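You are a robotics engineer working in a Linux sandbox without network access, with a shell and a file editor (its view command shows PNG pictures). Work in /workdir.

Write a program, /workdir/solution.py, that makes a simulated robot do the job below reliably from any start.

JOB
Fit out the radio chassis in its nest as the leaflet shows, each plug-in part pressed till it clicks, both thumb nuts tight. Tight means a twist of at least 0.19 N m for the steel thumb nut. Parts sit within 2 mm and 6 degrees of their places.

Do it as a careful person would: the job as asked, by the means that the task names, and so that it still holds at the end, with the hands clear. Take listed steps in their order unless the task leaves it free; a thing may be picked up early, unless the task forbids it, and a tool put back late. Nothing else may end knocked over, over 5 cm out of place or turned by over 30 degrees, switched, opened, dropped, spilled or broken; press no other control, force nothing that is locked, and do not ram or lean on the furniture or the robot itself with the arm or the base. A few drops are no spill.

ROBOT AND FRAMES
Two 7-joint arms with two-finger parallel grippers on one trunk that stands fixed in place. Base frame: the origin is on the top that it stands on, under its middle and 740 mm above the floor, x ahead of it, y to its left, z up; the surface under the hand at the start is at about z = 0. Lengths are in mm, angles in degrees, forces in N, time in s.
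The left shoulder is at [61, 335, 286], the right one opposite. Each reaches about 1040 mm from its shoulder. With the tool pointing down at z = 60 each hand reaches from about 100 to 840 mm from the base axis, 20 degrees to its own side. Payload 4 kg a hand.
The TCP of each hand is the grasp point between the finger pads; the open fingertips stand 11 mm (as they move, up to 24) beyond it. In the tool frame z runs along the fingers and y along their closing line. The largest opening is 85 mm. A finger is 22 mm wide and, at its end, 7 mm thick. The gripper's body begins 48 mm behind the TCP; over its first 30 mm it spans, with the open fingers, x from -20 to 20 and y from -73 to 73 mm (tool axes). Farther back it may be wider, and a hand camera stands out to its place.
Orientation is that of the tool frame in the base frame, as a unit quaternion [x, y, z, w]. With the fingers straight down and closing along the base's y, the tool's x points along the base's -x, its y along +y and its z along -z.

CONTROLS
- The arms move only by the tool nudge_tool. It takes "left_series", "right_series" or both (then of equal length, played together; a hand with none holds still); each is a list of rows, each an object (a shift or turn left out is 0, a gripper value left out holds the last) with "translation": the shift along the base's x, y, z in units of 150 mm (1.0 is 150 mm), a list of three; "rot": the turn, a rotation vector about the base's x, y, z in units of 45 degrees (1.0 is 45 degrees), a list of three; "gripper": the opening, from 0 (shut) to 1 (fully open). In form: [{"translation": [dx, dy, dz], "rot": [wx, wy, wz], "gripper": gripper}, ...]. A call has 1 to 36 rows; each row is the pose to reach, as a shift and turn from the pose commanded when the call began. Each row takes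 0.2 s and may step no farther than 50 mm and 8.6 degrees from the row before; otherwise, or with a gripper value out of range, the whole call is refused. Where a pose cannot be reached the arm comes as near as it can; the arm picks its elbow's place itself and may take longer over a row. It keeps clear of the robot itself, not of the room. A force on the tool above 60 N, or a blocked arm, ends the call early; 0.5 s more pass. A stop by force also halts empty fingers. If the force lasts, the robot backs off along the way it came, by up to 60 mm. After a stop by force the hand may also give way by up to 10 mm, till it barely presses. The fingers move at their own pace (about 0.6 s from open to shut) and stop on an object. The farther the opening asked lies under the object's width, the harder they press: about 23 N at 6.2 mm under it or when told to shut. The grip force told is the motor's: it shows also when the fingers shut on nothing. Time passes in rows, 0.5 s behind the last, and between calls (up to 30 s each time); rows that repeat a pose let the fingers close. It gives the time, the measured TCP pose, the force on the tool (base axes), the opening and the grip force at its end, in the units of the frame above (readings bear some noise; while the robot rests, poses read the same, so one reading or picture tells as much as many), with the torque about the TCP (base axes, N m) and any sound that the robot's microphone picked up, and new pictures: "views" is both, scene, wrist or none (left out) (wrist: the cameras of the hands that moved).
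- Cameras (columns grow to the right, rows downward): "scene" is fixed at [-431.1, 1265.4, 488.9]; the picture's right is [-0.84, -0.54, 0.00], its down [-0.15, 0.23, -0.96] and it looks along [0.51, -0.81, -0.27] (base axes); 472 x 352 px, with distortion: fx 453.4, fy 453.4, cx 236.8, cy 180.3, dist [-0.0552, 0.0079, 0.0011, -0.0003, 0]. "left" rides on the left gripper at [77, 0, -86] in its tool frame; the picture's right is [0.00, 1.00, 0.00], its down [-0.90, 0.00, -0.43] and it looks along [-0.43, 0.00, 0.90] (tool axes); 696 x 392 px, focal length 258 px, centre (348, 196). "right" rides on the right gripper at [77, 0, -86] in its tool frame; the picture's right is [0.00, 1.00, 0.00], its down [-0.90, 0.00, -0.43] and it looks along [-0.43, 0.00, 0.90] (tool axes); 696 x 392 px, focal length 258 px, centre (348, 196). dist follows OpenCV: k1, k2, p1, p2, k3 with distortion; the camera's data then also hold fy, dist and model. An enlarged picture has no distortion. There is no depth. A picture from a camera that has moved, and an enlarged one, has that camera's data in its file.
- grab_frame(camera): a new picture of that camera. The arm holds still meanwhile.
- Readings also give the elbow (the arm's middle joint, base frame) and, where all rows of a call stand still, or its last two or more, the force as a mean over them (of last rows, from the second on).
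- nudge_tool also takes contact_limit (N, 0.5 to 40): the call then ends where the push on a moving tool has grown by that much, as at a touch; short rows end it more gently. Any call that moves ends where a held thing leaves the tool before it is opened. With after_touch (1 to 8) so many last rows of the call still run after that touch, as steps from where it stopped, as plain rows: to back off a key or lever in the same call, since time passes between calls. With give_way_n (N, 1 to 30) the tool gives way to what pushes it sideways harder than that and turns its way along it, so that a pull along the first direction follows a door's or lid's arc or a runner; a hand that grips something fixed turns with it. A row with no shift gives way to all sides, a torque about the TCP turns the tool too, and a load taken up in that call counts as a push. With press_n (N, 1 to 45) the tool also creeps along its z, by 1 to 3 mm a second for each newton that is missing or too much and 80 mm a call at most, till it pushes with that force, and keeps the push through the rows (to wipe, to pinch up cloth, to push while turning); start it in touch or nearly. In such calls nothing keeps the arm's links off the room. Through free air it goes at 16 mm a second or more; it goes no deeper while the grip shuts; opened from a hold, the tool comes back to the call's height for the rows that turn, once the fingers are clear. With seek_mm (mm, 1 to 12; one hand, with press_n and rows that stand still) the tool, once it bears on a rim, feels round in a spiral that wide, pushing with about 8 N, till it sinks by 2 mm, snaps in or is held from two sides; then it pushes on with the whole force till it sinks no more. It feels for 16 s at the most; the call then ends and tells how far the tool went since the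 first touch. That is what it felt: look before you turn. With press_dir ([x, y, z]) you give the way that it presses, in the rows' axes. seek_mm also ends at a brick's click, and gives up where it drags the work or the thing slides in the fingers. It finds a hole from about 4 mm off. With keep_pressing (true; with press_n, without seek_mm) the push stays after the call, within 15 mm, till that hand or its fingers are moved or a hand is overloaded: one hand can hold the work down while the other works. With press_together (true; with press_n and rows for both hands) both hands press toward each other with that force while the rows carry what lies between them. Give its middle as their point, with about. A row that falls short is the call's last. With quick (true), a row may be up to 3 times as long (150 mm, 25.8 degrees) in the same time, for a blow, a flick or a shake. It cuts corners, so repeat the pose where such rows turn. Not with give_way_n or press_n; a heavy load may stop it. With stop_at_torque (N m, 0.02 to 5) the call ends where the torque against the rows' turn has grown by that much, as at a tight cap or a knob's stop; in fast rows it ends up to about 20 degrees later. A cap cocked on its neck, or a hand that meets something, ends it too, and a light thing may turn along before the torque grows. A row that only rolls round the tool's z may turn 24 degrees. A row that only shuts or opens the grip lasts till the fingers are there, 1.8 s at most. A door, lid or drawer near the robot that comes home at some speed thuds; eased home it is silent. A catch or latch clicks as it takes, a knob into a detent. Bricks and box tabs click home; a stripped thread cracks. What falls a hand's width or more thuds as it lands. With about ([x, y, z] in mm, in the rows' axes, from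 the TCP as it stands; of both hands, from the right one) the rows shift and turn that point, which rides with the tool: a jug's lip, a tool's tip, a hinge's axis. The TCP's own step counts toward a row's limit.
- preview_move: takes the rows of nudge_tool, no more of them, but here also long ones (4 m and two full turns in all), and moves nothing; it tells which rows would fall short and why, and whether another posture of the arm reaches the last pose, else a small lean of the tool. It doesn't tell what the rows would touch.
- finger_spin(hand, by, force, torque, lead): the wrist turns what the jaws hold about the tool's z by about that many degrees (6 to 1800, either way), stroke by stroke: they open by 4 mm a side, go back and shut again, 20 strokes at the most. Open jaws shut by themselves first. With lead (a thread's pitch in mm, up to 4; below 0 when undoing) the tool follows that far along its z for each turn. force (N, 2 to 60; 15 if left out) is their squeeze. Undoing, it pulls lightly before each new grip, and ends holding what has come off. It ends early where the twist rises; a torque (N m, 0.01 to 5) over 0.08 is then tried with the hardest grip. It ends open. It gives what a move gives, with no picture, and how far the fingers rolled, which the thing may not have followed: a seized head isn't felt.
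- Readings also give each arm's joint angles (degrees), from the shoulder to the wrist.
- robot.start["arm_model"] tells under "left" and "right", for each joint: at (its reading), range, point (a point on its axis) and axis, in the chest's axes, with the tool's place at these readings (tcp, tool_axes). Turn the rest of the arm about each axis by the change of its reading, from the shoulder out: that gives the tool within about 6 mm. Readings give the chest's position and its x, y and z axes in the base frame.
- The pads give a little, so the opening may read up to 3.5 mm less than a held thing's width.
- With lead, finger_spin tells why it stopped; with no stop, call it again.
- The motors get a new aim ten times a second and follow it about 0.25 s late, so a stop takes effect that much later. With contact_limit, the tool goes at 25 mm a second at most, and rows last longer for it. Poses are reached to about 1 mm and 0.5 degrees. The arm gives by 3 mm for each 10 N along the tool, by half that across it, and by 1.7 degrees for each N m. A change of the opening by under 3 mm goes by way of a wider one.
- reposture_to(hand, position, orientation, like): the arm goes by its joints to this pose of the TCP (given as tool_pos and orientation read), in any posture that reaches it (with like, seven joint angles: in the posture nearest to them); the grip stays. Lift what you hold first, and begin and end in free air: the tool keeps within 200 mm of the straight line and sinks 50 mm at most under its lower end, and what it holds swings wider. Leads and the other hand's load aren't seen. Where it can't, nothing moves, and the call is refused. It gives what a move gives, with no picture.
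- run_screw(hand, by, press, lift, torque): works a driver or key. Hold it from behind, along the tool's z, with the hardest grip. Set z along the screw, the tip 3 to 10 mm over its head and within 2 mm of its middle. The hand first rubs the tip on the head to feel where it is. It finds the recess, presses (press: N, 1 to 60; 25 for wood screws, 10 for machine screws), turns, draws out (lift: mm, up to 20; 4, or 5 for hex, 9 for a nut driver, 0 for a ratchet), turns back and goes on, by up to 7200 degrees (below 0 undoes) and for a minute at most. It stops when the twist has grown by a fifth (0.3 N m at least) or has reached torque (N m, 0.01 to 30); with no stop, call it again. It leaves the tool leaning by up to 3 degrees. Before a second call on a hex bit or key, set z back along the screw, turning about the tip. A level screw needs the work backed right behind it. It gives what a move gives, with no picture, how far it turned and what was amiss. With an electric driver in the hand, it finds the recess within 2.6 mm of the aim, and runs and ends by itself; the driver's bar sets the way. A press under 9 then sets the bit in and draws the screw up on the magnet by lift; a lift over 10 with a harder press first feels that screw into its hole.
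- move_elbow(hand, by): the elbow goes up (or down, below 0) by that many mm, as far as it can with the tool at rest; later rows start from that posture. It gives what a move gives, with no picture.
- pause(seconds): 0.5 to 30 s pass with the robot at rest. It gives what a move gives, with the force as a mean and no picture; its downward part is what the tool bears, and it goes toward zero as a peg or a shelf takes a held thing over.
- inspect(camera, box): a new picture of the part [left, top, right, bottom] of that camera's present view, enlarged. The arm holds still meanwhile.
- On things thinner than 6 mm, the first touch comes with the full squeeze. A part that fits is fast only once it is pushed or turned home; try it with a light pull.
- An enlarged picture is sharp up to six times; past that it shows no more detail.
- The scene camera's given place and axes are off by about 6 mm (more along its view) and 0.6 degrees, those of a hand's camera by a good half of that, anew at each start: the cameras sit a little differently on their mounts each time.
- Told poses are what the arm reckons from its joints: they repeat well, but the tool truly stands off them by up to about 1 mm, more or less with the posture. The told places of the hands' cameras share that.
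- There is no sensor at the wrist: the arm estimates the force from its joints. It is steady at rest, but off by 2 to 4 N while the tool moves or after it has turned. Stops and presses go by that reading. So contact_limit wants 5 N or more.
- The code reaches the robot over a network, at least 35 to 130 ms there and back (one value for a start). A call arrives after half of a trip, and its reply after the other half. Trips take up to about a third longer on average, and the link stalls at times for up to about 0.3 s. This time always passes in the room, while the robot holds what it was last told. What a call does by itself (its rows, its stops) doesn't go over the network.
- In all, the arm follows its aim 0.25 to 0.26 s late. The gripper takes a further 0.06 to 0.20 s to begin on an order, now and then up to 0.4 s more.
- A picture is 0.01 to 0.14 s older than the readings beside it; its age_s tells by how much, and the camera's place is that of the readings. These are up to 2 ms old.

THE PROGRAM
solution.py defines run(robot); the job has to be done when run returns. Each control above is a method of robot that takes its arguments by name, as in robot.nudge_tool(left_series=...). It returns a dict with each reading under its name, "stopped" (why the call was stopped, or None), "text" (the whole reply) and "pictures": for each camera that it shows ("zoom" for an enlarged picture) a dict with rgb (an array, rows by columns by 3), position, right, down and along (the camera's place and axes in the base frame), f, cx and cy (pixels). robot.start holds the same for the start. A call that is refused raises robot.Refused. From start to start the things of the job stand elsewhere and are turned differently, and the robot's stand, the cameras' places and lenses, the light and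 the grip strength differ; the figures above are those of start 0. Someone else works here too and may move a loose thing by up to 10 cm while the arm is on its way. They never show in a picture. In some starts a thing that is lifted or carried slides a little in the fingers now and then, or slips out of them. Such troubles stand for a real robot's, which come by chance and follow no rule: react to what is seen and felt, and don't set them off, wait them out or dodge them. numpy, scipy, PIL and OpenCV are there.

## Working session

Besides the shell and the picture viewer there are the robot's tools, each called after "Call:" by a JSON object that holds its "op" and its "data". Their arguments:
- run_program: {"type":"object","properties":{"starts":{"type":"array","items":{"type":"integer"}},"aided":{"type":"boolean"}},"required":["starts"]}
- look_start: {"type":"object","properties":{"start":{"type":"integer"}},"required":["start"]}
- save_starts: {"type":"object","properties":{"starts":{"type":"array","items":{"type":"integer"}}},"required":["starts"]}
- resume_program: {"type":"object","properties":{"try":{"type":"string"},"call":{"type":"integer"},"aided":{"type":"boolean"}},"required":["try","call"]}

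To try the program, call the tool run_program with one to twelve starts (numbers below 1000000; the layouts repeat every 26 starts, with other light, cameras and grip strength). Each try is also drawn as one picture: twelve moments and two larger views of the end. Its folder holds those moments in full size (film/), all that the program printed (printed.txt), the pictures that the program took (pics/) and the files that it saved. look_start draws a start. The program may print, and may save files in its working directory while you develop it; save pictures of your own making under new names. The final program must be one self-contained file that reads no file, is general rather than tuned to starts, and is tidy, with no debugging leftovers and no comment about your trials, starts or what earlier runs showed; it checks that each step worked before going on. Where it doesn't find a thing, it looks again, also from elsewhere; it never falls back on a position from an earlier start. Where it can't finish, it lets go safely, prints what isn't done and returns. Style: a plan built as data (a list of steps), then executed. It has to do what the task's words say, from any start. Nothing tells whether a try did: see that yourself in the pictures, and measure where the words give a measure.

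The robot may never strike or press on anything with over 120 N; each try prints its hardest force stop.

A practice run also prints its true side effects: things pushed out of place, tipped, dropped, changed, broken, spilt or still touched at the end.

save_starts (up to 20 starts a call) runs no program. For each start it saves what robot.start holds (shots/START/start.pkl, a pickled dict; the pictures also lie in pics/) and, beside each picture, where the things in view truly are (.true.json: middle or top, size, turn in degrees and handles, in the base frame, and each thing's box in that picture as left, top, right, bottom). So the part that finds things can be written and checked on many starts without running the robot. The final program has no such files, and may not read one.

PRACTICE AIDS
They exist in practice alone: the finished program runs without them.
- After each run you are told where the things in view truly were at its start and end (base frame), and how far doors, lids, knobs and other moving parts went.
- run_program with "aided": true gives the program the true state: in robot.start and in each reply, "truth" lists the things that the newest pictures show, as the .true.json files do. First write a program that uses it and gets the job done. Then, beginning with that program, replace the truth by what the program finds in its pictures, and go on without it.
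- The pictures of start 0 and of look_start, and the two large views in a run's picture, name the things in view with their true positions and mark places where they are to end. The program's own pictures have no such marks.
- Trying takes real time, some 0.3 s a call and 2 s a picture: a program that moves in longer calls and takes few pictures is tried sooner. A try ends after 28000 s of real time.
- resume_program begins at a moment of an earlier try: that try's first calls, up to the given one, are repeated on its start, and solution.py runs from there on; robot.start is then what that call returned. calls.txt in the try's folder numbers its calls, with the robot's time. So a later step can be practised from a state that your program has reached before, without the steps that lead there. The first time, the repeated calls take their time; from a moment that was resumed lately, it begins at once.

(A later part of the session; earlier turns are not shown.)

```bash
cd /workdir && cat build.sh && ./build.sh final && wc -l solution.py && grep -nE "note\(|keep\(|traceback|# dev|open\(|pickle" solution.py | head; python3 -m pyflakes solution.py 2>/dev/null | head; awk 'length>120' solution.py | wc -l
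```

```text
#!/bin/bash
# build.sh final | MAIN
cd /workdir
if [ "$1" = final ]; then cat src/*.py | grep -v '# dev$' > solution.py; else (cat src/*.py dev/wrap.py; cat $2 </dev/null; echo "MAIN = $1") > solution.py; fi
python3 -c "import ast;ast.parse(open('solution.py').read())"
2227 solution.py
69
```

```bash
cd /workdir && sed -n 1,420p solution.py
```

```text
"""Fit out the radio chassis: board, plug-in parts, spacers, bridge and thumb nuts.

Lengths are in mm, angles in degrees, forces in N. A pose is a 4 x 4 matrix in the base frame.
"""
import contextlib
import copy
import heapq
import itertools
import re
from dataclasses import dataclass, replace

import cv2
import numpy as np
from scipy.ndimage import gaussian_filter, maximum_filter
from scipy.spatial.distance import cdist
from scipy.spatial.transform import Rotation


class Trouble(Exception):
    """An action did not give what it should have; it may be tried again."""


class Blocked(Trouble):
    """An arm did not get to where it should go."""


class Failure(Exception):
    """The job cannot go on."""


# ---------------------------------------------------------------- poses

def unit(v):
    return np.asarray(v, float) / np.linalg.norm(v)


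def wrap(angle):
    return (angle + 180.0) % 360.0 - 180.0


def pose_of(shift=(0, 0, 0), turn=(0, 0, 0)):
    """The pose with that shift and rotation vector."""
    pose = np.eye(4)
    pose[:3, :3] = cv2.Rodrigues(np.radians(np.asarray(turn, float)))[0]
    pose[:3, 3] = shift
    return pose


def at(x=0.0, y=0.0, z=0.0, yaw=0.0):
    return pose_of((x, y, z), (0, 0, yaw))


def turn_of(pose):
    return Rotation.from_matrix(pose[:3, :3]).as_rotvec(degrees=True)


def yaw_of(pose):
    return np.degrees(np.arctan2(pose[1, 0], pose[0, 0]))


def tilt_of(pose):
    """The angle between a pose's z and the vertical, up or down."""
    return np.degrees(np.arccos(min(1.0, abs(pose[2, 2]))))


def is_upright(pose):
    return pose[2, 2] > 0.9


def inverse(pose):
    return np.linalg.inv(pose)


def apply(pose, points):
    return np.asarray(points, float) @ pose[:3, :3].T + pose[:3, 3]


def shifted(pose, by):
    """The pose moved along the base's axes."""
    return pose_of(by) @ pose


def swung(pose, point, yaw):
    """The pose turned about the vertical through a point."""
    return at(*point, yaw) @ shifted(pose, -point)


def gap(a, b):
    """The distance and the angle between two poses."""
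    return np.linalg.norm(a[:3, 3] - b[:3, 3]), np.linalg.norm(turn_of(inverse(a) @ b))


def between(a, b, share):
    pose = pose_of(turn=share * turn_of(b @ inverse(a))) @ a
    pose[:3, 3] = a[:3, 3] + share * (b[:3, 3] - a[:3, 3])
    return pose


def corners(low, high):
    return np.array(list(itertools.product(*zip(low, high))), float)


def spread_out(points, distance):
    """Those of some points that lie that far from all that are chosen before them."""
    chosen = []
    for point in points:
        if all(np.linalg.norm(point - other) > distance for other in chosen):
            chosen.append(point)
    return chosen


X, Y, Z = np.eye(3)
DOWN = pose_of(turn=(0, 180, 0))


# ---------------------------------------------------------------- shapes and their fit to pictures

class Shape:
    """A rigid thing as points on its edges, and boxes that hide what lies behind them.

    Each point has a tangent, the normals of the two faces that meet there, a sign (1: the first
    face is the lighter in red, -1: the darker, 0: either) and a flag for smooth sides, which show
    only as an outline.
    """

    def __init__(self, step):
        self.step = step
        self.rows = np.zeros((0, 14))
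        self.boxes = np.zeros((0, 2, 3))

    def line(self, a, b, face, other, sign=0, smooth=False):
        a, b = np.asarray(a, float), np.asarray(b, float)
        count = max(1, round(np.linalg.norm(b - a) / self.step))
        points = a + np.outer((np.arange(count) + 0.5) / count, b - a)
        rest = np.tile(np.r_[unit(b - a), face, other, sign, smooth], (count, 1))
        self.rows = np.vstack([self.rows, np.hstack([points, rest])])
        return self

    def rect(self, x, y, length, width, z, sign=0, face=Z, outward=1):
        for out, half, along, reach in ((X, length / 2, Y, width / 2), (Y, width / 2, X, length / 2)):
            for side in (1, -1):
                middle = np.array([x, y, z]) + side * half * out
                self.line(middle - reach * along, middle + reach * along, face, outward * side * out, sign)
        return self

    def circle(self, x, y, diameter, z, sign=0, face=Z, outward=1):
        count = max(12, round(np.pi * diameter / self.step))
        for angle in np.arange(count) * 2 * np.pi / count:
            out = np.array([np.cos(angle), np.sin(angle), 0])
            point, along = np.array([x, y, z]) + out * diameter / 2, np.cross(Z, out) * 0.01
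            self.line(point - along, point + along, face, outward * out, sign)
        return self

    def block(self, x, y, length, width, low, high):
        box = [[x - length / 2, y - width / 2, low], [x + length / 2, y + width / 2, high]]
        self.boxes = np.concatenate([self.boxes, [box]])
        return self

    def box(self, x, y, length, width, low, high):
        self.rect(x, y, length, width, high).rect(x, y, length, width, low, face=-Z)
        for i, j in itertools.product((1, -1), repeat=2):
            px, py = x + i * length / 2, y + j * width / 2
            self.line((px, py, low), (px, py, high), i * X, j * Y)
        return self.block(x, y, length, width, low, high)

    def cylinder(self, x, y, diameter, low, high, top=True):
        self.circle(x, y, diameter, low, face=-Z)
        if top:
            self.circle(x, y, diameter, high)
        for angle in np.arange(36) * 10.0:
            px, py, _ = apply(at(x, y, 0, angle), X * diameter / 2)
            self.line((px, py, low), (px, py, high), at(yaw=angle - 5)[:3, 0], at(yaw=angle + 5)[:3, 0], smooth=True)
        self.block(x, y, 0.7 * diameter, 0.7 * diameter, low, high)
        return self.block(x, y, 0.92 * diameter, 0.38 * diameter, low, high).block(x, y, 0.38 * diameter, 0.92 * diameter, low, high)

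    def bore(self, diameter, z, face):
        return self.circle(0, 0, diameter, z, face=face, outward=-1)

    def above(self, z):
        """The part of this shape over a level."""
        part = copy.copy(self)
        part.rows = self.rows[self.rows[:, 2] > z]
        return part

    def seen_from(self, eye):
        """The rows that show from a point given in the shape's own frame."""
        sight = eye - self.rows[:, :3]
        facing = np.stack([(sight * self.rows[:, k:k + 3]).sum(1) > 0 for k in (6, 9)])
        shown = np.where(self.rows[:, 13] > 0, facing[0] != facing[1], facing.any(0))
        rows, sight = self.rows[shown], sight[shown]
        if not len(self.boxes):
            return rows
        inner = self.boxes + [[0.15], [-0.15]]
        cuts = (inner[None] - rows[:, None, None, :3]) / (sight + 1e-9)[:, None, None]
        enter, leave = cuts.min(2).max(2), cuts.max(2).min(2)
        return rows[~((leave > np.maximum(enter, 0)) & (enter < 1)).any(1)]


def tint_of(rgb):
    """A colour as red against green, blue against green and brightness, all in logarithms."""
    logs = np.log(rgb + 8.0)
    return np.stack([logs[..., 0] - logs[..., 1], logs[..., 2] - logs[..., 1], logs.mean(-1)], -1)


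def is_bare(tints):
    return (np.hypot(1.5 * tints[..., 0], tints[..., 1]) < 0.085) & (tints[..., 2] > -0.8) & (tints[..., 2] < 0.5)


class View:
    """A picture with its camera; `hidden` marks the pixels that are of no use."""

    def __init__(self, picture, mount=None):
        self.rgb = np.asarray(picture["rgb"], np.float32)
        if picture.get("dist") is not None:
            lens = [[picture["f"], 0, picture["cx"] - 0.5], [0, picture["fy"], picture["cy"] - 0.5], [0, 0, 1]]
            self.rgb = cv2.undistort(self.rgb, np.array(lens), np.array(picture["dist"], float))
        self.told = np.eye(4)
        self.told[:3] = np.array([picture[k] for k in ("right", "down", "along", "position")]).T
        self.told[:3, :3] = Rotation.from_matrix(self.told[:3, :3]).as_matrix()
        self.pose = self.told if mount is None else self.told @ mount
        self.f = picture["f"]
        self.middle = np.array([picture["cx"], picture["cy"]]) - 0.5
        self.hidden = np.zeros(self.rgb.shape[:2], np.uint8)
        self.soft = cv2.GaussianBlur(self.rgb, (0, 0), 0.8)
        self.fields = {}
        self.tints = self.bare = None

    def compare(self, bench):
        """Sets each pixel's tint against the bench's, and marks those that show bare bench."""
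        self.tints = tint_of(self.soft) - np.float32(bench)
        alike = is_bare(self.tints) & (self.hidden == 0)
        if alike.mean() > 0.1:
            self.tints -= np.median(self.tints[alike][::7], 0)
        self.bare = is_bare(self.tints)
        return self

    def silhouette(self):
        """This view with nothing but bare bench light and all else dark."""
        plain = copy.copy(self)
        plain.rgb, plain.tints, plain.hidden = None, None, self.hidden.copy()
        plain.soft = cv2.GaussianBlur(np.repeat(self.bare[..., None] * np.float32(100), 3, 2), (0, 0), 1.0)
        return plain

    def pixels(self):
        return np.stack(np.indices(self.hidden.shape)[::-1], -1)

    def read(self, layer, pixels):
        """The values of a layer of the picture at some pixels."""
        return layer[np.rint(pixels[..., 1]).astype(int).clip(0, len(layer) - 1),
                     np.rint(pixels[..., 0]).astype(int).clip(0, layer.shape[1] - 1)]

    @property
    def eye(self):
        return self.pose[:3, 3]

    def project(self, points, camera=None):
        local = apply(inverse(self.pose if camera is None else camera), points)
        return self.middle + self.f * local[..., :2] / np.maximum(local[..., 2:], 1.0)

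    def on_plane(self, pixels, z):
        """Where the rays of some pixels meet the level z."""
        flat = (np.asarray(pixels, float) - self.middle) / self.f
        rays = np.concatenate([flat, np.ones(flat.shape[:-1] + (1,))], -1) @ self.pose[:3, :3].T
        return self.eye + rays * (z - self.eye[2]) / np.minimum(rays[..., 2:], -1e-3)

    def scale(self, point):
        """Pixels per mm at a point."""
        return self.f / max(20.0, (point - self.eye) @ self.pose[:3, 2])

    def shows(self, pixels, margin=0):
        inside = ((pixels >= margin) & (pixels < np.array(self.hidden.shape[::-1]) - margin)).all(-1)
        return inside & (self.read(self.hidden, pixels) == 0)

    def cover(self, points, margin, layer=None):
        """A layer in which the outline of some points is filled, with a margin (mm) round it."""
        layer = np.zeros_like(self.hidden) if layer is None else layer
        depths = (points - self.eye) @ self.pose[:3, 2]
        ahead, behind = depths > 10, depths <= 10
        shares = (depths[ahead, None] - 10) / (depths[ahead, None] - depths[behind])
        cuts = points[ahead, None] + shares[..., None] * (points[behind] - points[ahead, None])
        if ahead.any():
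            hull = cv2.convexHull(np.rint(self.project(np.vstack([points[ahead], *cuts]))).astype(np.int32))
            cv2.fillConvexPoly(layer, hull, 1)
            cv2.polylines(layer, [hull], True, 1, 1 + min(80, int(2 * margin * self.f / depths[ahead].max())))
        return layer

    def hide(self, points, margin=2.0):
        self.cover(points, margin, self.hidden)

    def colours(self, pixels):
        pixels = np.asarray(pixels, np.float32)
        flat = pixels.reshape(len(pixels), -1, 2)
        return cv2.remap(self.soft, flat, None, cv2.INTER_LINEAR,
                         borderMode=cv2.BORDER_REPLICATE).reshape(pixels.shape[:-1] + (3,))

    def outline(self, shape, pose):
        """The rows of a shape that face the camera, their pixels and their outward normals there."""
        rows = shape.seen_from(apply(inverse(pose), self.eye))
        pixels = self.project(apply(pose, rows[:, :3]))
        along = self.project(apply(pose, rows[:, :3] + 0.1 * rows[:, 3:6])) - pixels
        out = self.project(apply(pose, rows[:, :3] + 0.1 * rows[:, 9:12])) - pixels
        normals = along[:, ::-1] * [1, -1] / (np.linalg.norm(along, axis=1, keepdims=True) + 1e-9)
        return rows, pixels, normals * np.where((normals * out).sum(1) < 0, -1, 1)[:, None]

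    def match(self, shape, pose, reach):
        """For a shape's edge points: the best step in colour within reach (mm) across each."""
        rows, pixels, normals = self.outline(shape, pose)
        keep = self.shows(pixels, 3)
        rows, pixels, normals = rows[keep], pixels[keep], normals[keep]
        if not len(rows):
            return np.zeros((0, 3)), normals, np.zeros(0), np.zeros(0)
        spread = max(1.2, reach * self.scale(apply(pose, rows[:, :3].mean(0))) / 2)
        offsets = np.arange(-int(2 * spread) - 3, int(2 * spread) + 4)
        across = pixels[:, None] + offsets[None, :, None] * normals[:, None]
        aside = normals[:, None, ::-1] * [1.5, -1.5]
        profile = (self.colours(across) + self.colours(across + aside) + self.colours(across - aside)) / 3
        steps = profile[:, :-2] - profile[:, 2:]
        sign = rows[:, 12:13]
        strength = np.where(sign == 0, np.linalg.norm(steps @ CONTRAST, axis=2), np.maximum(0, sign * steps[..., 0]))
        before, here, after = strength[:, :-2], strength[:, 1:-1], strength[:, 2:]
        peaks = np.where((here >= before) & (here > after) & (here > 4.0), here, 0)
        best = (np.sqrt(peaks) * np.exp(-0.5 * (offsets[2:-2] / spread) ** 2)).argmax(1)
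        pick = np.arange(len(rows)), best
        fine = 0.5 * (before[pick] - after[pick]) / np.minimum(before[pick] - 2 * here[pick] + after[pick], -1e-6)
        found = (pixels * normals).sum(1) + offsets[2:-2][best] + fine.clip(-1, 1)
        return rows[:, :3], normals, found, np.minimum(1.0, peaks[pick] / 12.0)


CONTRAST = np.array([[0.33, 0.34, 0.33], [0.9, -0.9, 0.0], [0.45, 0.45, -0.9]]).T


def fit(views, shape, place, slack, reaches):
    """Fits numbers x, each within about its slack of 0, so that place(x, view) puts the shape on its edges.

    Gives x and the share of the shape's visible edge points that then lie on an edge.
    """
    slack = np.asarray(slack, float)
    x = np.zeros(len(slack))
    for reach in reaches:
        poses = [place(x * slack, view) for view in views]
        matches = [view.match(shape, pose, reach) for view, pose in zip(views, poses)]
        spreads = [max(0.5, reach * view.scale(pose[:3, 3]) / 4) for view, pose in zip(views, poses)]
        weight = np.concatenate([match[3] for match in matches])

        def misses(guess):
            return np.concatenate([
                ((view.project(apply(place(guess * slack, view), points)) * normals).sum(1) - found) / spread
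                for view, (points, normals, found, _), spread in zip(views, matches, spreads)])

        miss = misses(x)
        slopes = np.stack([(misses(x + 1e-3 * step) - miss) / 1e-3 for step in np.eye(len(x))], 1)
        start = x
        for _ in range(5):
            now = miss + slopes @ (x - start)
            trust = 0.2 * weight / (1 + now ** 2)
            x = x - np.linalg.solve(slopes.T @ (slopes * trust[:, None]) + np.eye(len(x)), slopes.T @ (trust * now) + x)
    return x * slack, (weight / (1 + (misses(x) / 2) ** 4)).sum() / max(20, len(weight))


def refine(views, shape, pose, slack, reaches):
    """The pose of a shape near a guess; slack holds three shifts and three turns in its own axes."""
    x, quality = fit(views, shape, lambda x, _: pose @ pose_of(x[:3], x[3:]), slack, reaches)
    return pose @ pose_of(x[:3], x[3:]), quality


def edge_field(view, shrink):
    """How clearly an edge runs through each pixel of a shrunken view, for eight directions."""
    if shrink not in view.fields:
        small = cv2.resize(view.soft, None, fx=1 / shrink, fy=1 / shrink, interpolation=cv2.INTER_AREA) @ np.float32(CONTRAST)
        across, down = (cv2.Sobel(small, cv2.CV_32F, k, 1 - k) / 4 for k in (1, 0))
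        slopes = np.stack([np.linalg.norm(across * np.cos(a) + down * np.sin(a), axis=2) for a in np.arange(8) * np.pi / 8])
        clear = np.clip((slopes - np.roll(slopes, 4, axis=0) * 1.5 - 2) / 16, 0, 1).astype(np.float32)
        view.fields[shrink] = np.stack([cv2.GaussianBlur(layer, (0, 0), 0.7) for layer in clear])
    return view.fields[shrink]


def edge_scores(view, shape, pose, shifts, step):
    """How well a shape's outline lies on edges, to within about a step (mm), for each of some shifts of its pose."""
    shrink = max(1, round(0.7 * step * view.scale(pose[:3, 3])))
    edges = edge_field(view, shrink)
    rows, _, normals = view.outline(shape, pose)
    thin = max(1, len(rows) // 120)
    rows, normals = rows[::thin], normals[::thin]
    pixels = view.project(apply(pose, rows[:, :3]) + shifts[:, None])
    direction = np.rint(np.arctan2(normals[:, 1], normals[:, 0]) * 8 / np.pi).astype(int) % 8
    u, v = (((pixels[..., k] + 0.5) / shrink).astype(int).clip(0, edges.shape[2 - k] - 1) for k in (0, 1))
    return np.where(view.shows(pixels), edges[direction, v, u], 0.15).mean(1)


def search(views, shape, guesses, radius, step, rises=(0,)):
    """Slides each guess over a grid, at some heights; gives the best place for each, the best of all first."""
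    line = np.arange(-round(radius / step), round(radius / step) + 1) * step
    shifts, results = np.array(list(itertools.product(line, line, rises)), float), []
    for pose in guesses:
        scores = sum(edge_scores(view, shape, pose, shifts, step) for view in views)
        results.append((scores.max(), shifted(pose, shifts[scores.argmax()])))
    return [pose for _, pose in sorted(results, key=lambda result: -result[0])]


# ---------------------------------------------------------------- the things of the job and the plan

@dataclass(eq=False)
class Kind:
    """A kind of thing, in its own frame: the origin under its middle, x along it, z up."""
    name: str
    size: tuple                 # length, width, height
    tint: tuple                 # the colour of its top against the bench's, see tint_of
    tips: float = 10.0          # the height of the fingertips that hold it
    rim: float = 7.0            # the height up to which the fingers must leave it free when it is fitted
    symmetry: int = 180         # a turn that leaves it the same; 30 stands for a round thing
    shape: Shape = None
    fallen_shape: Shape = None  # where more of it shows when it is not upright
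    blocks: tuple = None        # the room that it takes, as (x, y, length, width, low, high); the last is held
    marks: tuple = ()           # blocks in which its surface is not plain; they tell its top from its foot
    ups: tuple = (Z, Y, X, -Z)  # the directions in it that may point up when it rests

    def __post_init__(self):
        length, width, height = self.size
        self.round = self.symmetry == 30
        self.shape = self.shape or Shape(0.7).box(0, 0, length, width, 0, height)
```

```bash
cd /workdir && sed -n 420,820p solution.py
```

```text
        self.shape = self.shape or Shape(0.7).box(0, 0, length, width, 0, height)
        self.blocks = self.blocks or ((0, 0, length, width, 0, height),)
        ring = [at(yaw=yaw)[:2, 0] for yaw in range(0, 360, 15)] if self.round else corners((-1, -1), (1, 1))
        self.hull = np.array([(x + i * length / 2, y + j * width / 2, z)
                              for x, y, length, width, *levels in self.blocks for i, j in ring for z in levels])

    def outer(self, margin=0.0):
        """The corners of the box round it."""
        length, width, height = self.size
        return corners((-length / 2 - margin, -width / 2 - margin, 0), (length / 2 + margin, width / 2 + margin, height))

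    def middle(self, pose):
        return apply(pose, self.size[2] / 2 * Z)

    def shape_at(self, pose):
        return self.shape if is_upright(pose) else self.fallen_shape or self.shape

    def up_at(self, pose):
        return max(self.ups, key=lambda up: up @ pose[2, :3])

    def resting(self, up):
        """Its pose on the bench with that direction up and its middle over the origin."""
        axis = X if abs(up[2]) == 1 else unit(np.cross(up, Z))
        turned = pose_of(turn=np.degrees(np.arccos(up[2])) * axis)
        return shifted(turned, -np.r_[self.middle(turned)[:2], (self.hull @ up).min()])

    def propped(self, pose):
        """Whether it lies higher at that pose than it would on the bench alone."""
        return self.middle(pose)[2] > self.middle(self.resting(self.up_at(pose)))[2] + 2.5

    def period(self, up):
        """The least turn about the vertical that leaves its outline the same, with that direction up."""
        if abs(up[2]) == 1:
            return self.symmetry
        return 360 if self.fallen_shape else 90 if np.ptp(np.array(self.size)[up == 0]) == 0 else 180


@dataclass(eq=False)
class Thing:
    kind: Kind
    pose: np.ndarray
    certainty: float = 1.0
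    fitted: bool = False
    astray: bool = False        # whether it has fallen among other things, and lies there anyhow


@dataclass(eq=False)
class Step:
    title: str
    action: str                 # lay, plug or screw
    kind: Kind
    place: tuple                # where its origin belongs, in the chassis's frame


BOARD_LEVEL, SOCKET_LEVEL, BRIDGE_LEVEL, NUT_LEVEL, STUD_TOP, STUD_X = 20.0, 21.6, 52.6, 57.6, 68.0, 72.0
RED_PIN = np.array([-77.0, 60.0, 24.0])


def finned_shape():
    shape = Shape(0.7).box(0, 0, 40, 20, 0, 8)
    for x in range(-18, 19, 6):
        shape.box(x, 0, 3, 20, 8, 26)
    return shape


BLADES = ((4.6, 0, 5.4, 6, 1, 7.2), (-4.6, 0, 5.4, 6, 1, 7.2))
BROWN = Kind("brown power connector", (34, 14, 24), (0.27, -0.22, -0.95), marks=((0, 0, 31, 11, 23, 25),))
GREY = Kind("grey speaker connector", (28, 14, 24), (-0.05, 0.15, -0.52), marks=((0, 0, 25, 11, 23, 25),))
YELLOW = Kind("yellow phone connector", (22, 14, 24), (0.13, -1.02, -0.42), marks=((0, 0, 19, 11, 23, 25),))
TUNER = Kind("silver tuner", (42, 13, 30), (-0.09, 0.19, 0.10), tips=16, marks=((0, 0, 28, 14, 18.8, 23),))
WIRELESS = Kind("blue wireless module", (28, 13, 30), (-0.41, 0.72, -0.42), tips=16, marks=((0, 0, 22.5, 14, 17.2, 24.3),))
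CAN = Kind("gold shield can", (26, 22, 16), (0.14, -0.53, -0.28), tips=8, rim=5,
           marks=tuple((x, y, 2.4, 2.4, 15, 17) for x in (-8, 0, 8) for y in (-6, 0, 6)))
SINK = Kind("black heat sink", (40, 20, 26), (-0.07, 0.19, -1.4), tips=12, fallen_shape=finned_shape(), marks=((0, 0, 36, 21, 9, 27),))
RELAY = Kind("orange relay", (15, 15, 22), (0.49, -0.45, -0.30), symmetry=90, ups=(Z, Y, -Z),
             marks=((0, 0, 12, 16, 12, 19), (0, 0, 16, 12, 12, 19)))
GREEN_FUSE = Kind("green blade fuse", (19, 5, 19), (-0.72, -0.27, -0.48), marks=BLADES)
RED_FUSE = Kind("red blade fuse", (19, 5, 19), (0.85, 0.05, -0.55), marks=BLADES)
SPACER = Kind("white spacer", (14, 14, 31), (-0.07, 0.14, 0.29), tips=21, symmetry=30, ups=(Z, Y),
              shape=Shape(0.6).cylinder(0, 0, 14, 0, 31).bore(6.6, 0, -Z).bore(6.6, 31, Z))
NUT = Kind("steel thumb nut", (25, 25, 17), (-0.07, 0.18, 0.09), tips=8.7, symmetry=30,
           shape=Shape(0.6).circle(0, 0, 23.4, 17).circle(0, 0, 6.5, 17, 1, outward=-1),
           fallen_shape=Shape(0.6).cylinder(0, 0, 13, 0, 7.5, top=False).cylinder(0, 0, 24.6, 7.5, 16.3, top=False)
           .circle(0, 0, 23.4, 17).bore(6.5, 0, -Z).bore(6.5, 17, Z),
           blocks=((0, 0, 12.4, 12.4, 0, 7.5), (0, 0, 24.6, 24.6, 7.5, 17)), ups=(Z, unit((0, 7, 6.5)), Y, -Z))

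SOCKETS = [(BROWN, -46, 50), (GREY, 2, 50), (YELLOW, 46, 50), (TUNER, -34, 0), (WIRELESS, 37, 0), (CAN, -14, -47),
           (SINK, -56, -47), (RELAY, 16, -47), (RELAY, 40, -47), (GREEN_FUSE, 67, -30), (RED_FUSE, 67, -56)]
SOCKET_BLOCKS = [(x, y, kind.size[0] + 5.8, kind.size[1] + 5.8, 1.6, 1.6 + kind.rim) for kind, x, y in SOCKETS]


def bridge_shape():
    shape = Shape(1.5).rect(0, 0, 166, 18, 5).rect(0, 0, 98.6, 10.9, 16)
    shape.step = 0.5
    for x in (STUD_X, -STUD_X):
        shape.circle(x, 0, 7.5, 5, 1, outward=-1)
    return shape.block(0, 0, 99, 11, 5, 16).block(0, 0, 166, 18, 0, 5)


def board_shape():
    shape = Shape(2.0).rect(0, 0, 166, 136, 1.2, -1).circle(*RED_PIN[:2], 10, 1.6, 1)
    shape.circle(STUD_X, 0, 6.8, 1.6).circle(-STUD_X, 0, 6.8, 1.6).rect(5, 0, 18.4, 11.8, 23.65, 1)
    for socket in SOCKET_BLOCKS:
        shape.rect(*socket[:4], socket[5], 1).block(*socket)
    return shape.block(5, 0, 17, 17, 2, 23)


CHASSIS_WALLS = [wall for s in (1, -1) for wall in ((0, 74 * s, 178, 2, 10, 24.9), (88 * s, 0, 2, 150, 10, 24.9))]
CLAMPS = [(96.65 * i, 59 * j, 13.7, 21.6, 10, 18.7) for i in (1, -1) for j in (1, -1)]
STUDS = [(STUD_X * s, 0, 6, 6, 14, STUD_TOP) for s in (1, -1)]


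def chassis_shape():
    shape = Shape(2.5).rect(0, 0, 178, 150, 25).rect(0, 0, 173.7, 145.8, 25, 1, outward=-1)
    shape.rect(0, 0, 172.6, 144.1, 14, 1).rect(0, 0, 209.6, 181.8, 10.9, 1)
    shape.step = 1.0
    for wall, clamp in zip(CHASSIS_WALLS, CLAMPS):
        shape.block(*wall).block(*clamp).rect(*clamp[:4], clamp[5])
        shape.circle(*np.sign(clamp[:2]) * [77, 60], 10, 20)
    for i in (1, -1):
        shape.circle(0, 45 * i, 10, 20).circle(STUD_X * i, 0, 4, STUD_TOP)
    return shape.circle(0, 0, 10, 20)


BRIDGE = Kind("hold-down bridge", (166, 18, 16), (-0.08, 0.18, 0.36), tips=7, rim=5, shape=bridge_shape(),
              blocks=((0, 0, 166, 18, 0, 5), (0, 0, 100, 12, 5, 16)), ups=(Z,))
BOARD = Kind("green main board", (166, 136, 24), (-0.43, -0.2, -0.73), tips=9.6, rim=3, symmetry=360,
             shape=board_shape(), blocks=((0, 0, 166, 136, 0, 2), *SOCKET_BLOCKS, (5, 0, 18, 20, 2, 23.6)), ups=(Z,))
CHASSIS = Kind("chassis", (210, 182, 25), (-0.08, 0.18, 0.2), shape=chassis_shape(),
               blocks=((0, 0, 210, 182, 0, 11), *CHASSIS_WALLS, *CLAMPS, *STUDS), ups=(Z,))

PLAN = [
    Step("board onto the studs, red ring over the red pin", "lay", BOARD, (0, 0, BOARD_LEVEL)),
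    *[Step(f"{kind.name} into its socket", "plug", kind, (x, y, SOCKET_LEVEL)) for kind, x, y in SOCKETS],
    Step("first spacer onto its stud", "lay", SPACER, (-STUD_X, 0, SOCKET_LEVEL)),
    Step("second spacer onto its stud", "lay", SPACER, (STUD_X, 0, SOCKET_LEVEL)),
    Step("bridge onto the spacers", "lay", BRIDGE, (0, 0, BRIDGE_LEVEL)),
    Step("first thumb nut tight", "screw", NUT, (-STUD_X, 0, NUT_LEVEL)),
    Step("second thumb nut tight", "screw", NUT, (STUD_X, 0, NUT_LEVEL)),
]
PARTS = [step.kind for step in PLAN]


# ---------------------------------------------------------------- the robot's body and the room

SHOULDER = {"left": np.array([60.0, 330.0, 285.0]), "right": np.array([60.0, -330.0, 285.0])}
JOINT_SIGN = {"left": np.array([-1, 1, 1, 1, 1, 1, 1]), "right": np.array([1, 1, -1, 1, -1, 1, -1])}
JOINT_LOW, JOINT_HIGH = np.array([[-170, -122, -170, 10, -170, -114, -168], [170, 122, 170, 143, 170, 114, 168]])
UPPER_ARM, FOREARM, HAND = 420.8, 314.3, 309.5
CAMERA = pose_of((77, 0, -86.1), (0, -25.5, 0)) @ at(yaw=90)
FOCAL_LENGTH, PICTURE = 257.7, np.array([696, 392])


def fingertip(opening):
    """How far the fingertips stand beyond the TCP."""
    return np.sqrt(57.0 ** 2 - (opening / 2 - 6) ** 2) - 33.0


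def upright_tool(side, x, y, z, roll=0.0):
    """The tool straight down at a point; without roll, its camera is on the side away from the shoulder."""
    return at(x, y, z, np.degrees(np.arctan2(y - SHOULDER[side][1], x - SHOULDER[side][0])) + 180 + roll) @ DOWN


def joints_for(side, pose, swivel=0.0):
    """The joint angles for a tool pose, with the elbow swung that far from its highest place; or None."""
    reach = pose[:3, 3] - HAND * pose[:3, 2] - SHOULDER[side]
    span = np.linalg.norm(reach)
    if not UPPER_ARM - FOREARM < span < UPPER_ARM + FOREARM:
        return None
    along = reach / span
    out = pose_of(turn=-swivel * along)[:3, :3] @ unit(Z - along * along[2])
    cosine = (UPPER_ARM ** 2 + span ** 2 - FOREARM ** 2) / (2 * span * UPPER_ARM)
    upper, hinge = cosine * along + np.sqrt(1 - cosine ** 2) * out, np.cross(out, along)
    frame = np.stack([np.cross(hinge, upper), hinge, upper], 1)
    bend = np.degrees(np.arccos(np.clip(upper @ (reach - UPPER_ARM * upper) / FOREARM, -1, 1)))
    wrist = (frame @ pose_of(turn=bend * Y)[:3, :3]).T @ pose[:3, :3] * [-1, -1, 1]
    joints = wrap(np.r_[swing_angles(frame, 2), bend, swing_angles(wrist, 0)]) * JOINT_SIGN[side]
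    return joints if (joints >= JOINT_LOW).all() and (joints <= JOINT_HIGH).all() else None


def swing_angles(turn, small):
    """A rotation as turns about z, y and z, of which the one with that index is within a right angle."""
    angles = np.degrees([np.arctan2(turn[1, 2], turn[0, 2]), np.arccos(np.clip(turn[2, 2], -1, 1)),
                         np.arctan2(turn[2, 1], -turn[2, 0])])
    return angles if abs(angles[small]) <= 90 else angles * [1, -1, 1] + [180, 0, 180]


def links(side, joints):
    """The elbows, wrists and tool poses for some rows of joint angles."""
    angles = np.atleast_2d(joints) * JOINT_SIGN[side] + [0, 0, 0, 0, 0, 0, 180]
    upper = Rotation.from_euler("ZYZ", angles[:, :3], degrees=True)
    fore = upper * Rotation.from_euler("YZ", angles[:, 3:5], degrees=True)
    tool = np.tile(np.eye(4), (len(angles), 1, 1))
    tool[:, :3, :3] = (fore * Rotation.from_euler("YZ", angles[:, 5:], degrees=True)).as_matrix()
    elbow = SHOULDER[side] + upper.apply(UPPER_ARM * Z)
    wrist = elbow + fore.apply(FOREARM * Z)
    tool[:, :3, 3] = wrist + HAND * tool[:, :3, 2]
    return elbow, wrist, tool


def hand_balls(opening):
    """The gripper and its camera as balls (x, y, z, radius) in the tool frame."""
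    tip, half = fingertip(opening), opening / 2
    balls = [(0, 0, -95, 50), (0, 0, -135, 48), (0, 0, -190, 45), (0, 0, -250, 45), (79, 0, -105, 21)]
    for s in (1, -1):
        balls += [(54, 25 * s, -158, 27), (0, 18 * s, -68, 22), (0, s * (half / 2 + 36), tip - 88, 20)]
        balls += [(x, s * (half + 3.5), tip - up, 3.5) for x in (-7.5, 0, 7.5) for up in (3.5, 12, 21)]
        balls += [(x, s * (half + out), tip - up, r) for x in (-6, 6) for out, up, r in ((5, 30, 6), (9, 41, 8), (22, 52, 10))]
    return np.array(balls, float)


def finger_points(width, opening):
    """Points in the room that the fingers' ends pass through as they close from an opening to a width, in the tool frame."""
    return np.array([(x, s * y, fingertip(width) - up) for s in (1, -1) for x in np.linspace(-11, 11, 9)
                     for y in np.linspace(width / 2 + 1, opening / 2 + 7, 4) for up in (0, 8, 20)])


ARM_BALLS = 8


def body_balls(side, joints, hand):
    """A whole arm as balls in the base frame, for each row of joint angles; the hand's come last."""
    elbow, wrist, tool = links(side, joints)
    chain = [(SHOULDER[side] + share * (elbow - SHOULDER[side]), 52) for share in (0.35, 0.55, 0.75)] + [(elbow, 68)]
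    chain += [(elbow + share * (wrist - elbow), 50) for share in (0.25, 0.5, 0.75, 1.0)]
    centres = np.concatenate([np.stack([centre for centre, _ in chain], 1),
                              hand[:, :3] @ tool[:, :3, :3].transpose(0, 2, 1) + tool[:, None, :3, 3]], 1)
    radii = np.r_[[radius for _, radius in chain], hand[:, 3]]
    return np.concatenate([centres, np.broadcast_to(radii[:, None], centres.shape[:2] + (1,))], 2)


@dataclass(eq=False)
class Solid:
    """A box, grown all round by a radius, that the arms keep a margin away from."""
    pose: np.ndarray
    half: tuple
    radius: float = 0.0
    margin: float = 0.0

    def points(self):
        box = corners(-np.array(self.half), self.half)
        return apply(self.pose, (box[:, None] + self.radius * DIRECTIONS).reshape(-1, 3))

    def lies_before(self, point, eye):
        """Whether this box would hide a point from the eye, rather than be hidden by it."""
        point, eye = apply(inverse(self.pose), [point, eye])
        nearest = np.clip(point, -np.array(self.half), self.half)
        return (nearest - point) @ (eye - nearest) > 0


DIRECTIONS = np.array([unit(d) for d in itertools.product((-1, 0, 1), repeat=3) if any(d)])


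def block_solid(pose, x, y, length, width, low, high, margin=0.0):
    return Solid(pose @ at(x, y, (low + high) / 2), (length / 2, width / 2, (high - low) / 2), margin=margin)


def ball_solids(balls, margin=0.0):
    return [Solid(at(*ball[:3]), (0, 0, 0), ball[3], margin) for ball in balls]


class Space:
    """Tells how far points are from some solids."""

    def __init__(self, solids):
        frames = inverse(np.array([solid.pose for solid in solids]))
        self.axes, self.origins = frames[:, :3, :3].reshape(-1, 3).T, frames[:, :3, 3].ravel()
        self.halves = np.ravel([solid.half for solid in solids])
        self.radii = np.array([solid.radius + solid.margin for solid in solids])

    def distance(self, points):
        if points.size > 3000:
            batches = np.array_split(points.reshape(-1, 3), 1 + points.size // 2700)
            return np.concatenate([self.distance(batch) for batch in batches]).reshape(points.shape[:-1])
        beyond = np.abs(points @ self.axes + self.origins) - self.halves
        x, y, z = beyond[..., 0::3], beyond[..., 1::3], beyond[..., 2::3]
        outside = np.sqrt(np.maximum(x, 0) ** 2 + np.maximum(y, 0) ** 2 + np.maximum(z, 0) ** 2)
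        return (outside + np.minimum(np.maximum(np.maximum(x, y), z), 0) - self.radii).min(-1)

    def clearance(self, balls):
        return self.distance(balls[..., :3]) - balls[..., 3]

    def in_sight(self, eye, points):
        """Whether the lines from the eye to some points are free."""
        return self.distance(eye + np.linspace(0.05, 0.95, 13)[:, None, None] * (points - eye)).min(0) > 0


BENCH_SIZE = np.array([800.0, 1200.0])
LEAFLET_SHEET = np.array([(-210, -97, 1), (210, -97, 1), (210, 38, 265), (-210, 38, 265)], float)

# The arms' bases, and between them a foot with a bracket and a mast that bears a head.
TRUNK = [solid for x, y, _ in SHOULDER.values()
         for solid in (Solid(at(x, y, 85), (0, 0, 85), 46, 16), Solid(at(x, y, 255), (0, 0, 30), 56, 16))]
TRUNK += [Solid(at(0, 0, 0), (0, 0, 36), 50, 7), Solid(at(-5, 0, 97), (75, 28, 10), 0, 7), Solid(at(-78, 0, 102), (14, 14, 0), 20, 6),
          Solid(pose_of((-85, 0, 415), (0, -15, 0)), (0, 0, 323), 16, 14), Solid(at(-140, 0, 815), (45, 55, 75), 8, 20)]


class Room:
    """What is known of the bench and of all that stands on it."""

    def __init__(self, bench, leaflet):
        self.bench, self.leaflet = bench, leaflet
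        self.things = []

    def uprights(self):
        """The robot's trunk and the leaflet's stand."""
        sheet = self.leaflet @ pose_of((0, -29.5, 133), (-27.1, 0, 0))
        return TRUNK + [Solid(sheet @ at(0, 25, 0), (210, 25, 149), margin=10),
                        block_solid(self.leaflet, 0, 50, 420, 100, 0, 190, 10)]

    def solids(self, without=None):
        """All that an arm may hit, apart from the other arm; walls run behind the bench and at its right end."""
        depth, width = BENCH_SIZE
        around = [block_solid(self.bench, 0, 0, 4000, 4000, -100, 0),
                  block_solid(self.bench, depth / 2 + 500, 0, 1000, 4000, 0, 2000, 20),
                  block_solid(self.bench, 0, -width / 2 - 500, 4000, 1000, 0, 2000, 20)]
        return around + self.uprights() + self.blocks(without)

    def blocks(self, without=None, sockets=True):
        """The room that the known things but one take."""
        return [block_solid(thing.pose, *block) for thing in self.things if thing is not without
                for block in thing.kind.blocks if sockets or block not in SOCKET_BLOCKS]


# ---------------------------------------------------------------- postures and ways between them

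CARRY_HEIGHT = 95.0     # a carried thing's foot stays this high, well over the studs
LOOK_BACK = 75.0        # the tool stands this far back from a thing to look at it


@dataclass(eq=False)
class Station:
    """Tool poses that an arm takes in turn, the first reached by its joints, with one swing of the elbow."""
    side: str
    poses: list
    joints: np.ndarray
    hand: np.ndarray
    cost: float


def station_for(side, poses, hand, space):
    """The most comfortable station for these poses, or None."""
    best = None
    for swivel in (0, 20, -20, 40, -40, 60, -60):
        if best and best.cost <= 0.15 * abs(swivel):
            break
        joints = [joints_for(side, pose, swivel) for pose in poses]
        if any(row is None for row in joints):
            continue
        joints = np.array(joints)
        balls = body_balls(side, joints, hand)
        clear = space.clearance(balls).min(0)
        if clear[ARM_BALLS:].min() < 0:
            return None
        if clear.min() >= 0:
            crowded = np.maximum(0, 1 - clear / np.clip(balls[0, :, 3], 3, 25)) ** 2 * np.clip(balls[0, :, 3] / 2, 1, 10)
            strained = np.maximum(0, 1 - np.minimum(joints - JOINT_LOW, JOINT_HIGH - joints).min(0) / 15) ** 2
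            cost = crowded.sum() + 8 * strained.sum() + 0.15 * abs(swivel)
            if not best or cost < best.cost:
                best = Station(side, poses, joints, hand, cost)
    return best


def waypoints(side, rolls):
    """Postures over the bench, to pass through or to wait in."""
    places = (180, 230), (270, 140), (300, 210), (480, 140), (480, 210), (260, 400), (480, 400)
    found = []
    for azimuth, (reach, z) in itertools.product(range(-165, 166, 15), places):
        joints = joints_for(side, upright_tool(side, *apply(at(*SHOULDER[side][:2], z, azimuth), reach * X)))
        found += [np.r_[joints[:6], roll] for roll in rolls if joints is not None]
    return found


def sweep(start, end):
    """The joint angles along a move."""
    return np.linspace(start, end, 3 + int(np.abs(end - start)[:6].max() / 2.5 + abs(end[6] - start[6]) / 10))


def route(arm, goal, space, margin=15):
    """Postures that lead an arm to the goal by plain joint moves, all clear of the space and low with a load; or None."""
    side, start, hand = arm.side, arm.joints, arm.carrying()
    nodes = [start, goal] + waypoints(side, {start[6], goal[6], 0.0})
    for tool, up in itertools.product(links(side, [start, goal])[2], (60, 140, 260)):
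        nodes += [joints for joints in [joints_for(side, shifted(tool, up * Z))] if joints is not None]
    clear = space.clearance(body_balls(side, nodes, hand))
    needed = np.minimum(margin, clear[:2].min(0) - 3)
    lowest = min(links(side, [start, goal])[2][:, 2, 3].min(), CARRY_HEIGHT + 30) - 12

    def free(a, b):
        joints = sweep(a, b)
        track = links(side, joints)[2][:, :3, 3]
        return (np.linalg.norm(track - np.linspace(track[0], track[-1], len(track)), axis=1).max() < 170
                and track[:, 2].min() > max(track[[0, -1], 2].min() - 35, lowest)
                and not any(np.abs(move - [a, b]).max() < 20 for move in arm.refused)
                and all((space.clearance(body_balls(side, rows, hand)) >= needed).all() for rows in (joints[::-4], joints)))

    def way_through(postures):
        heights = links(side, postures)[2][:, 2, 3]
        return shortest_way(postures, free, np.abs(heights - 140) if arm.load else np.maximum(0, 200 - heights))

    nodes = np.array(nodes)[(clear >= needed).all(1)]
```

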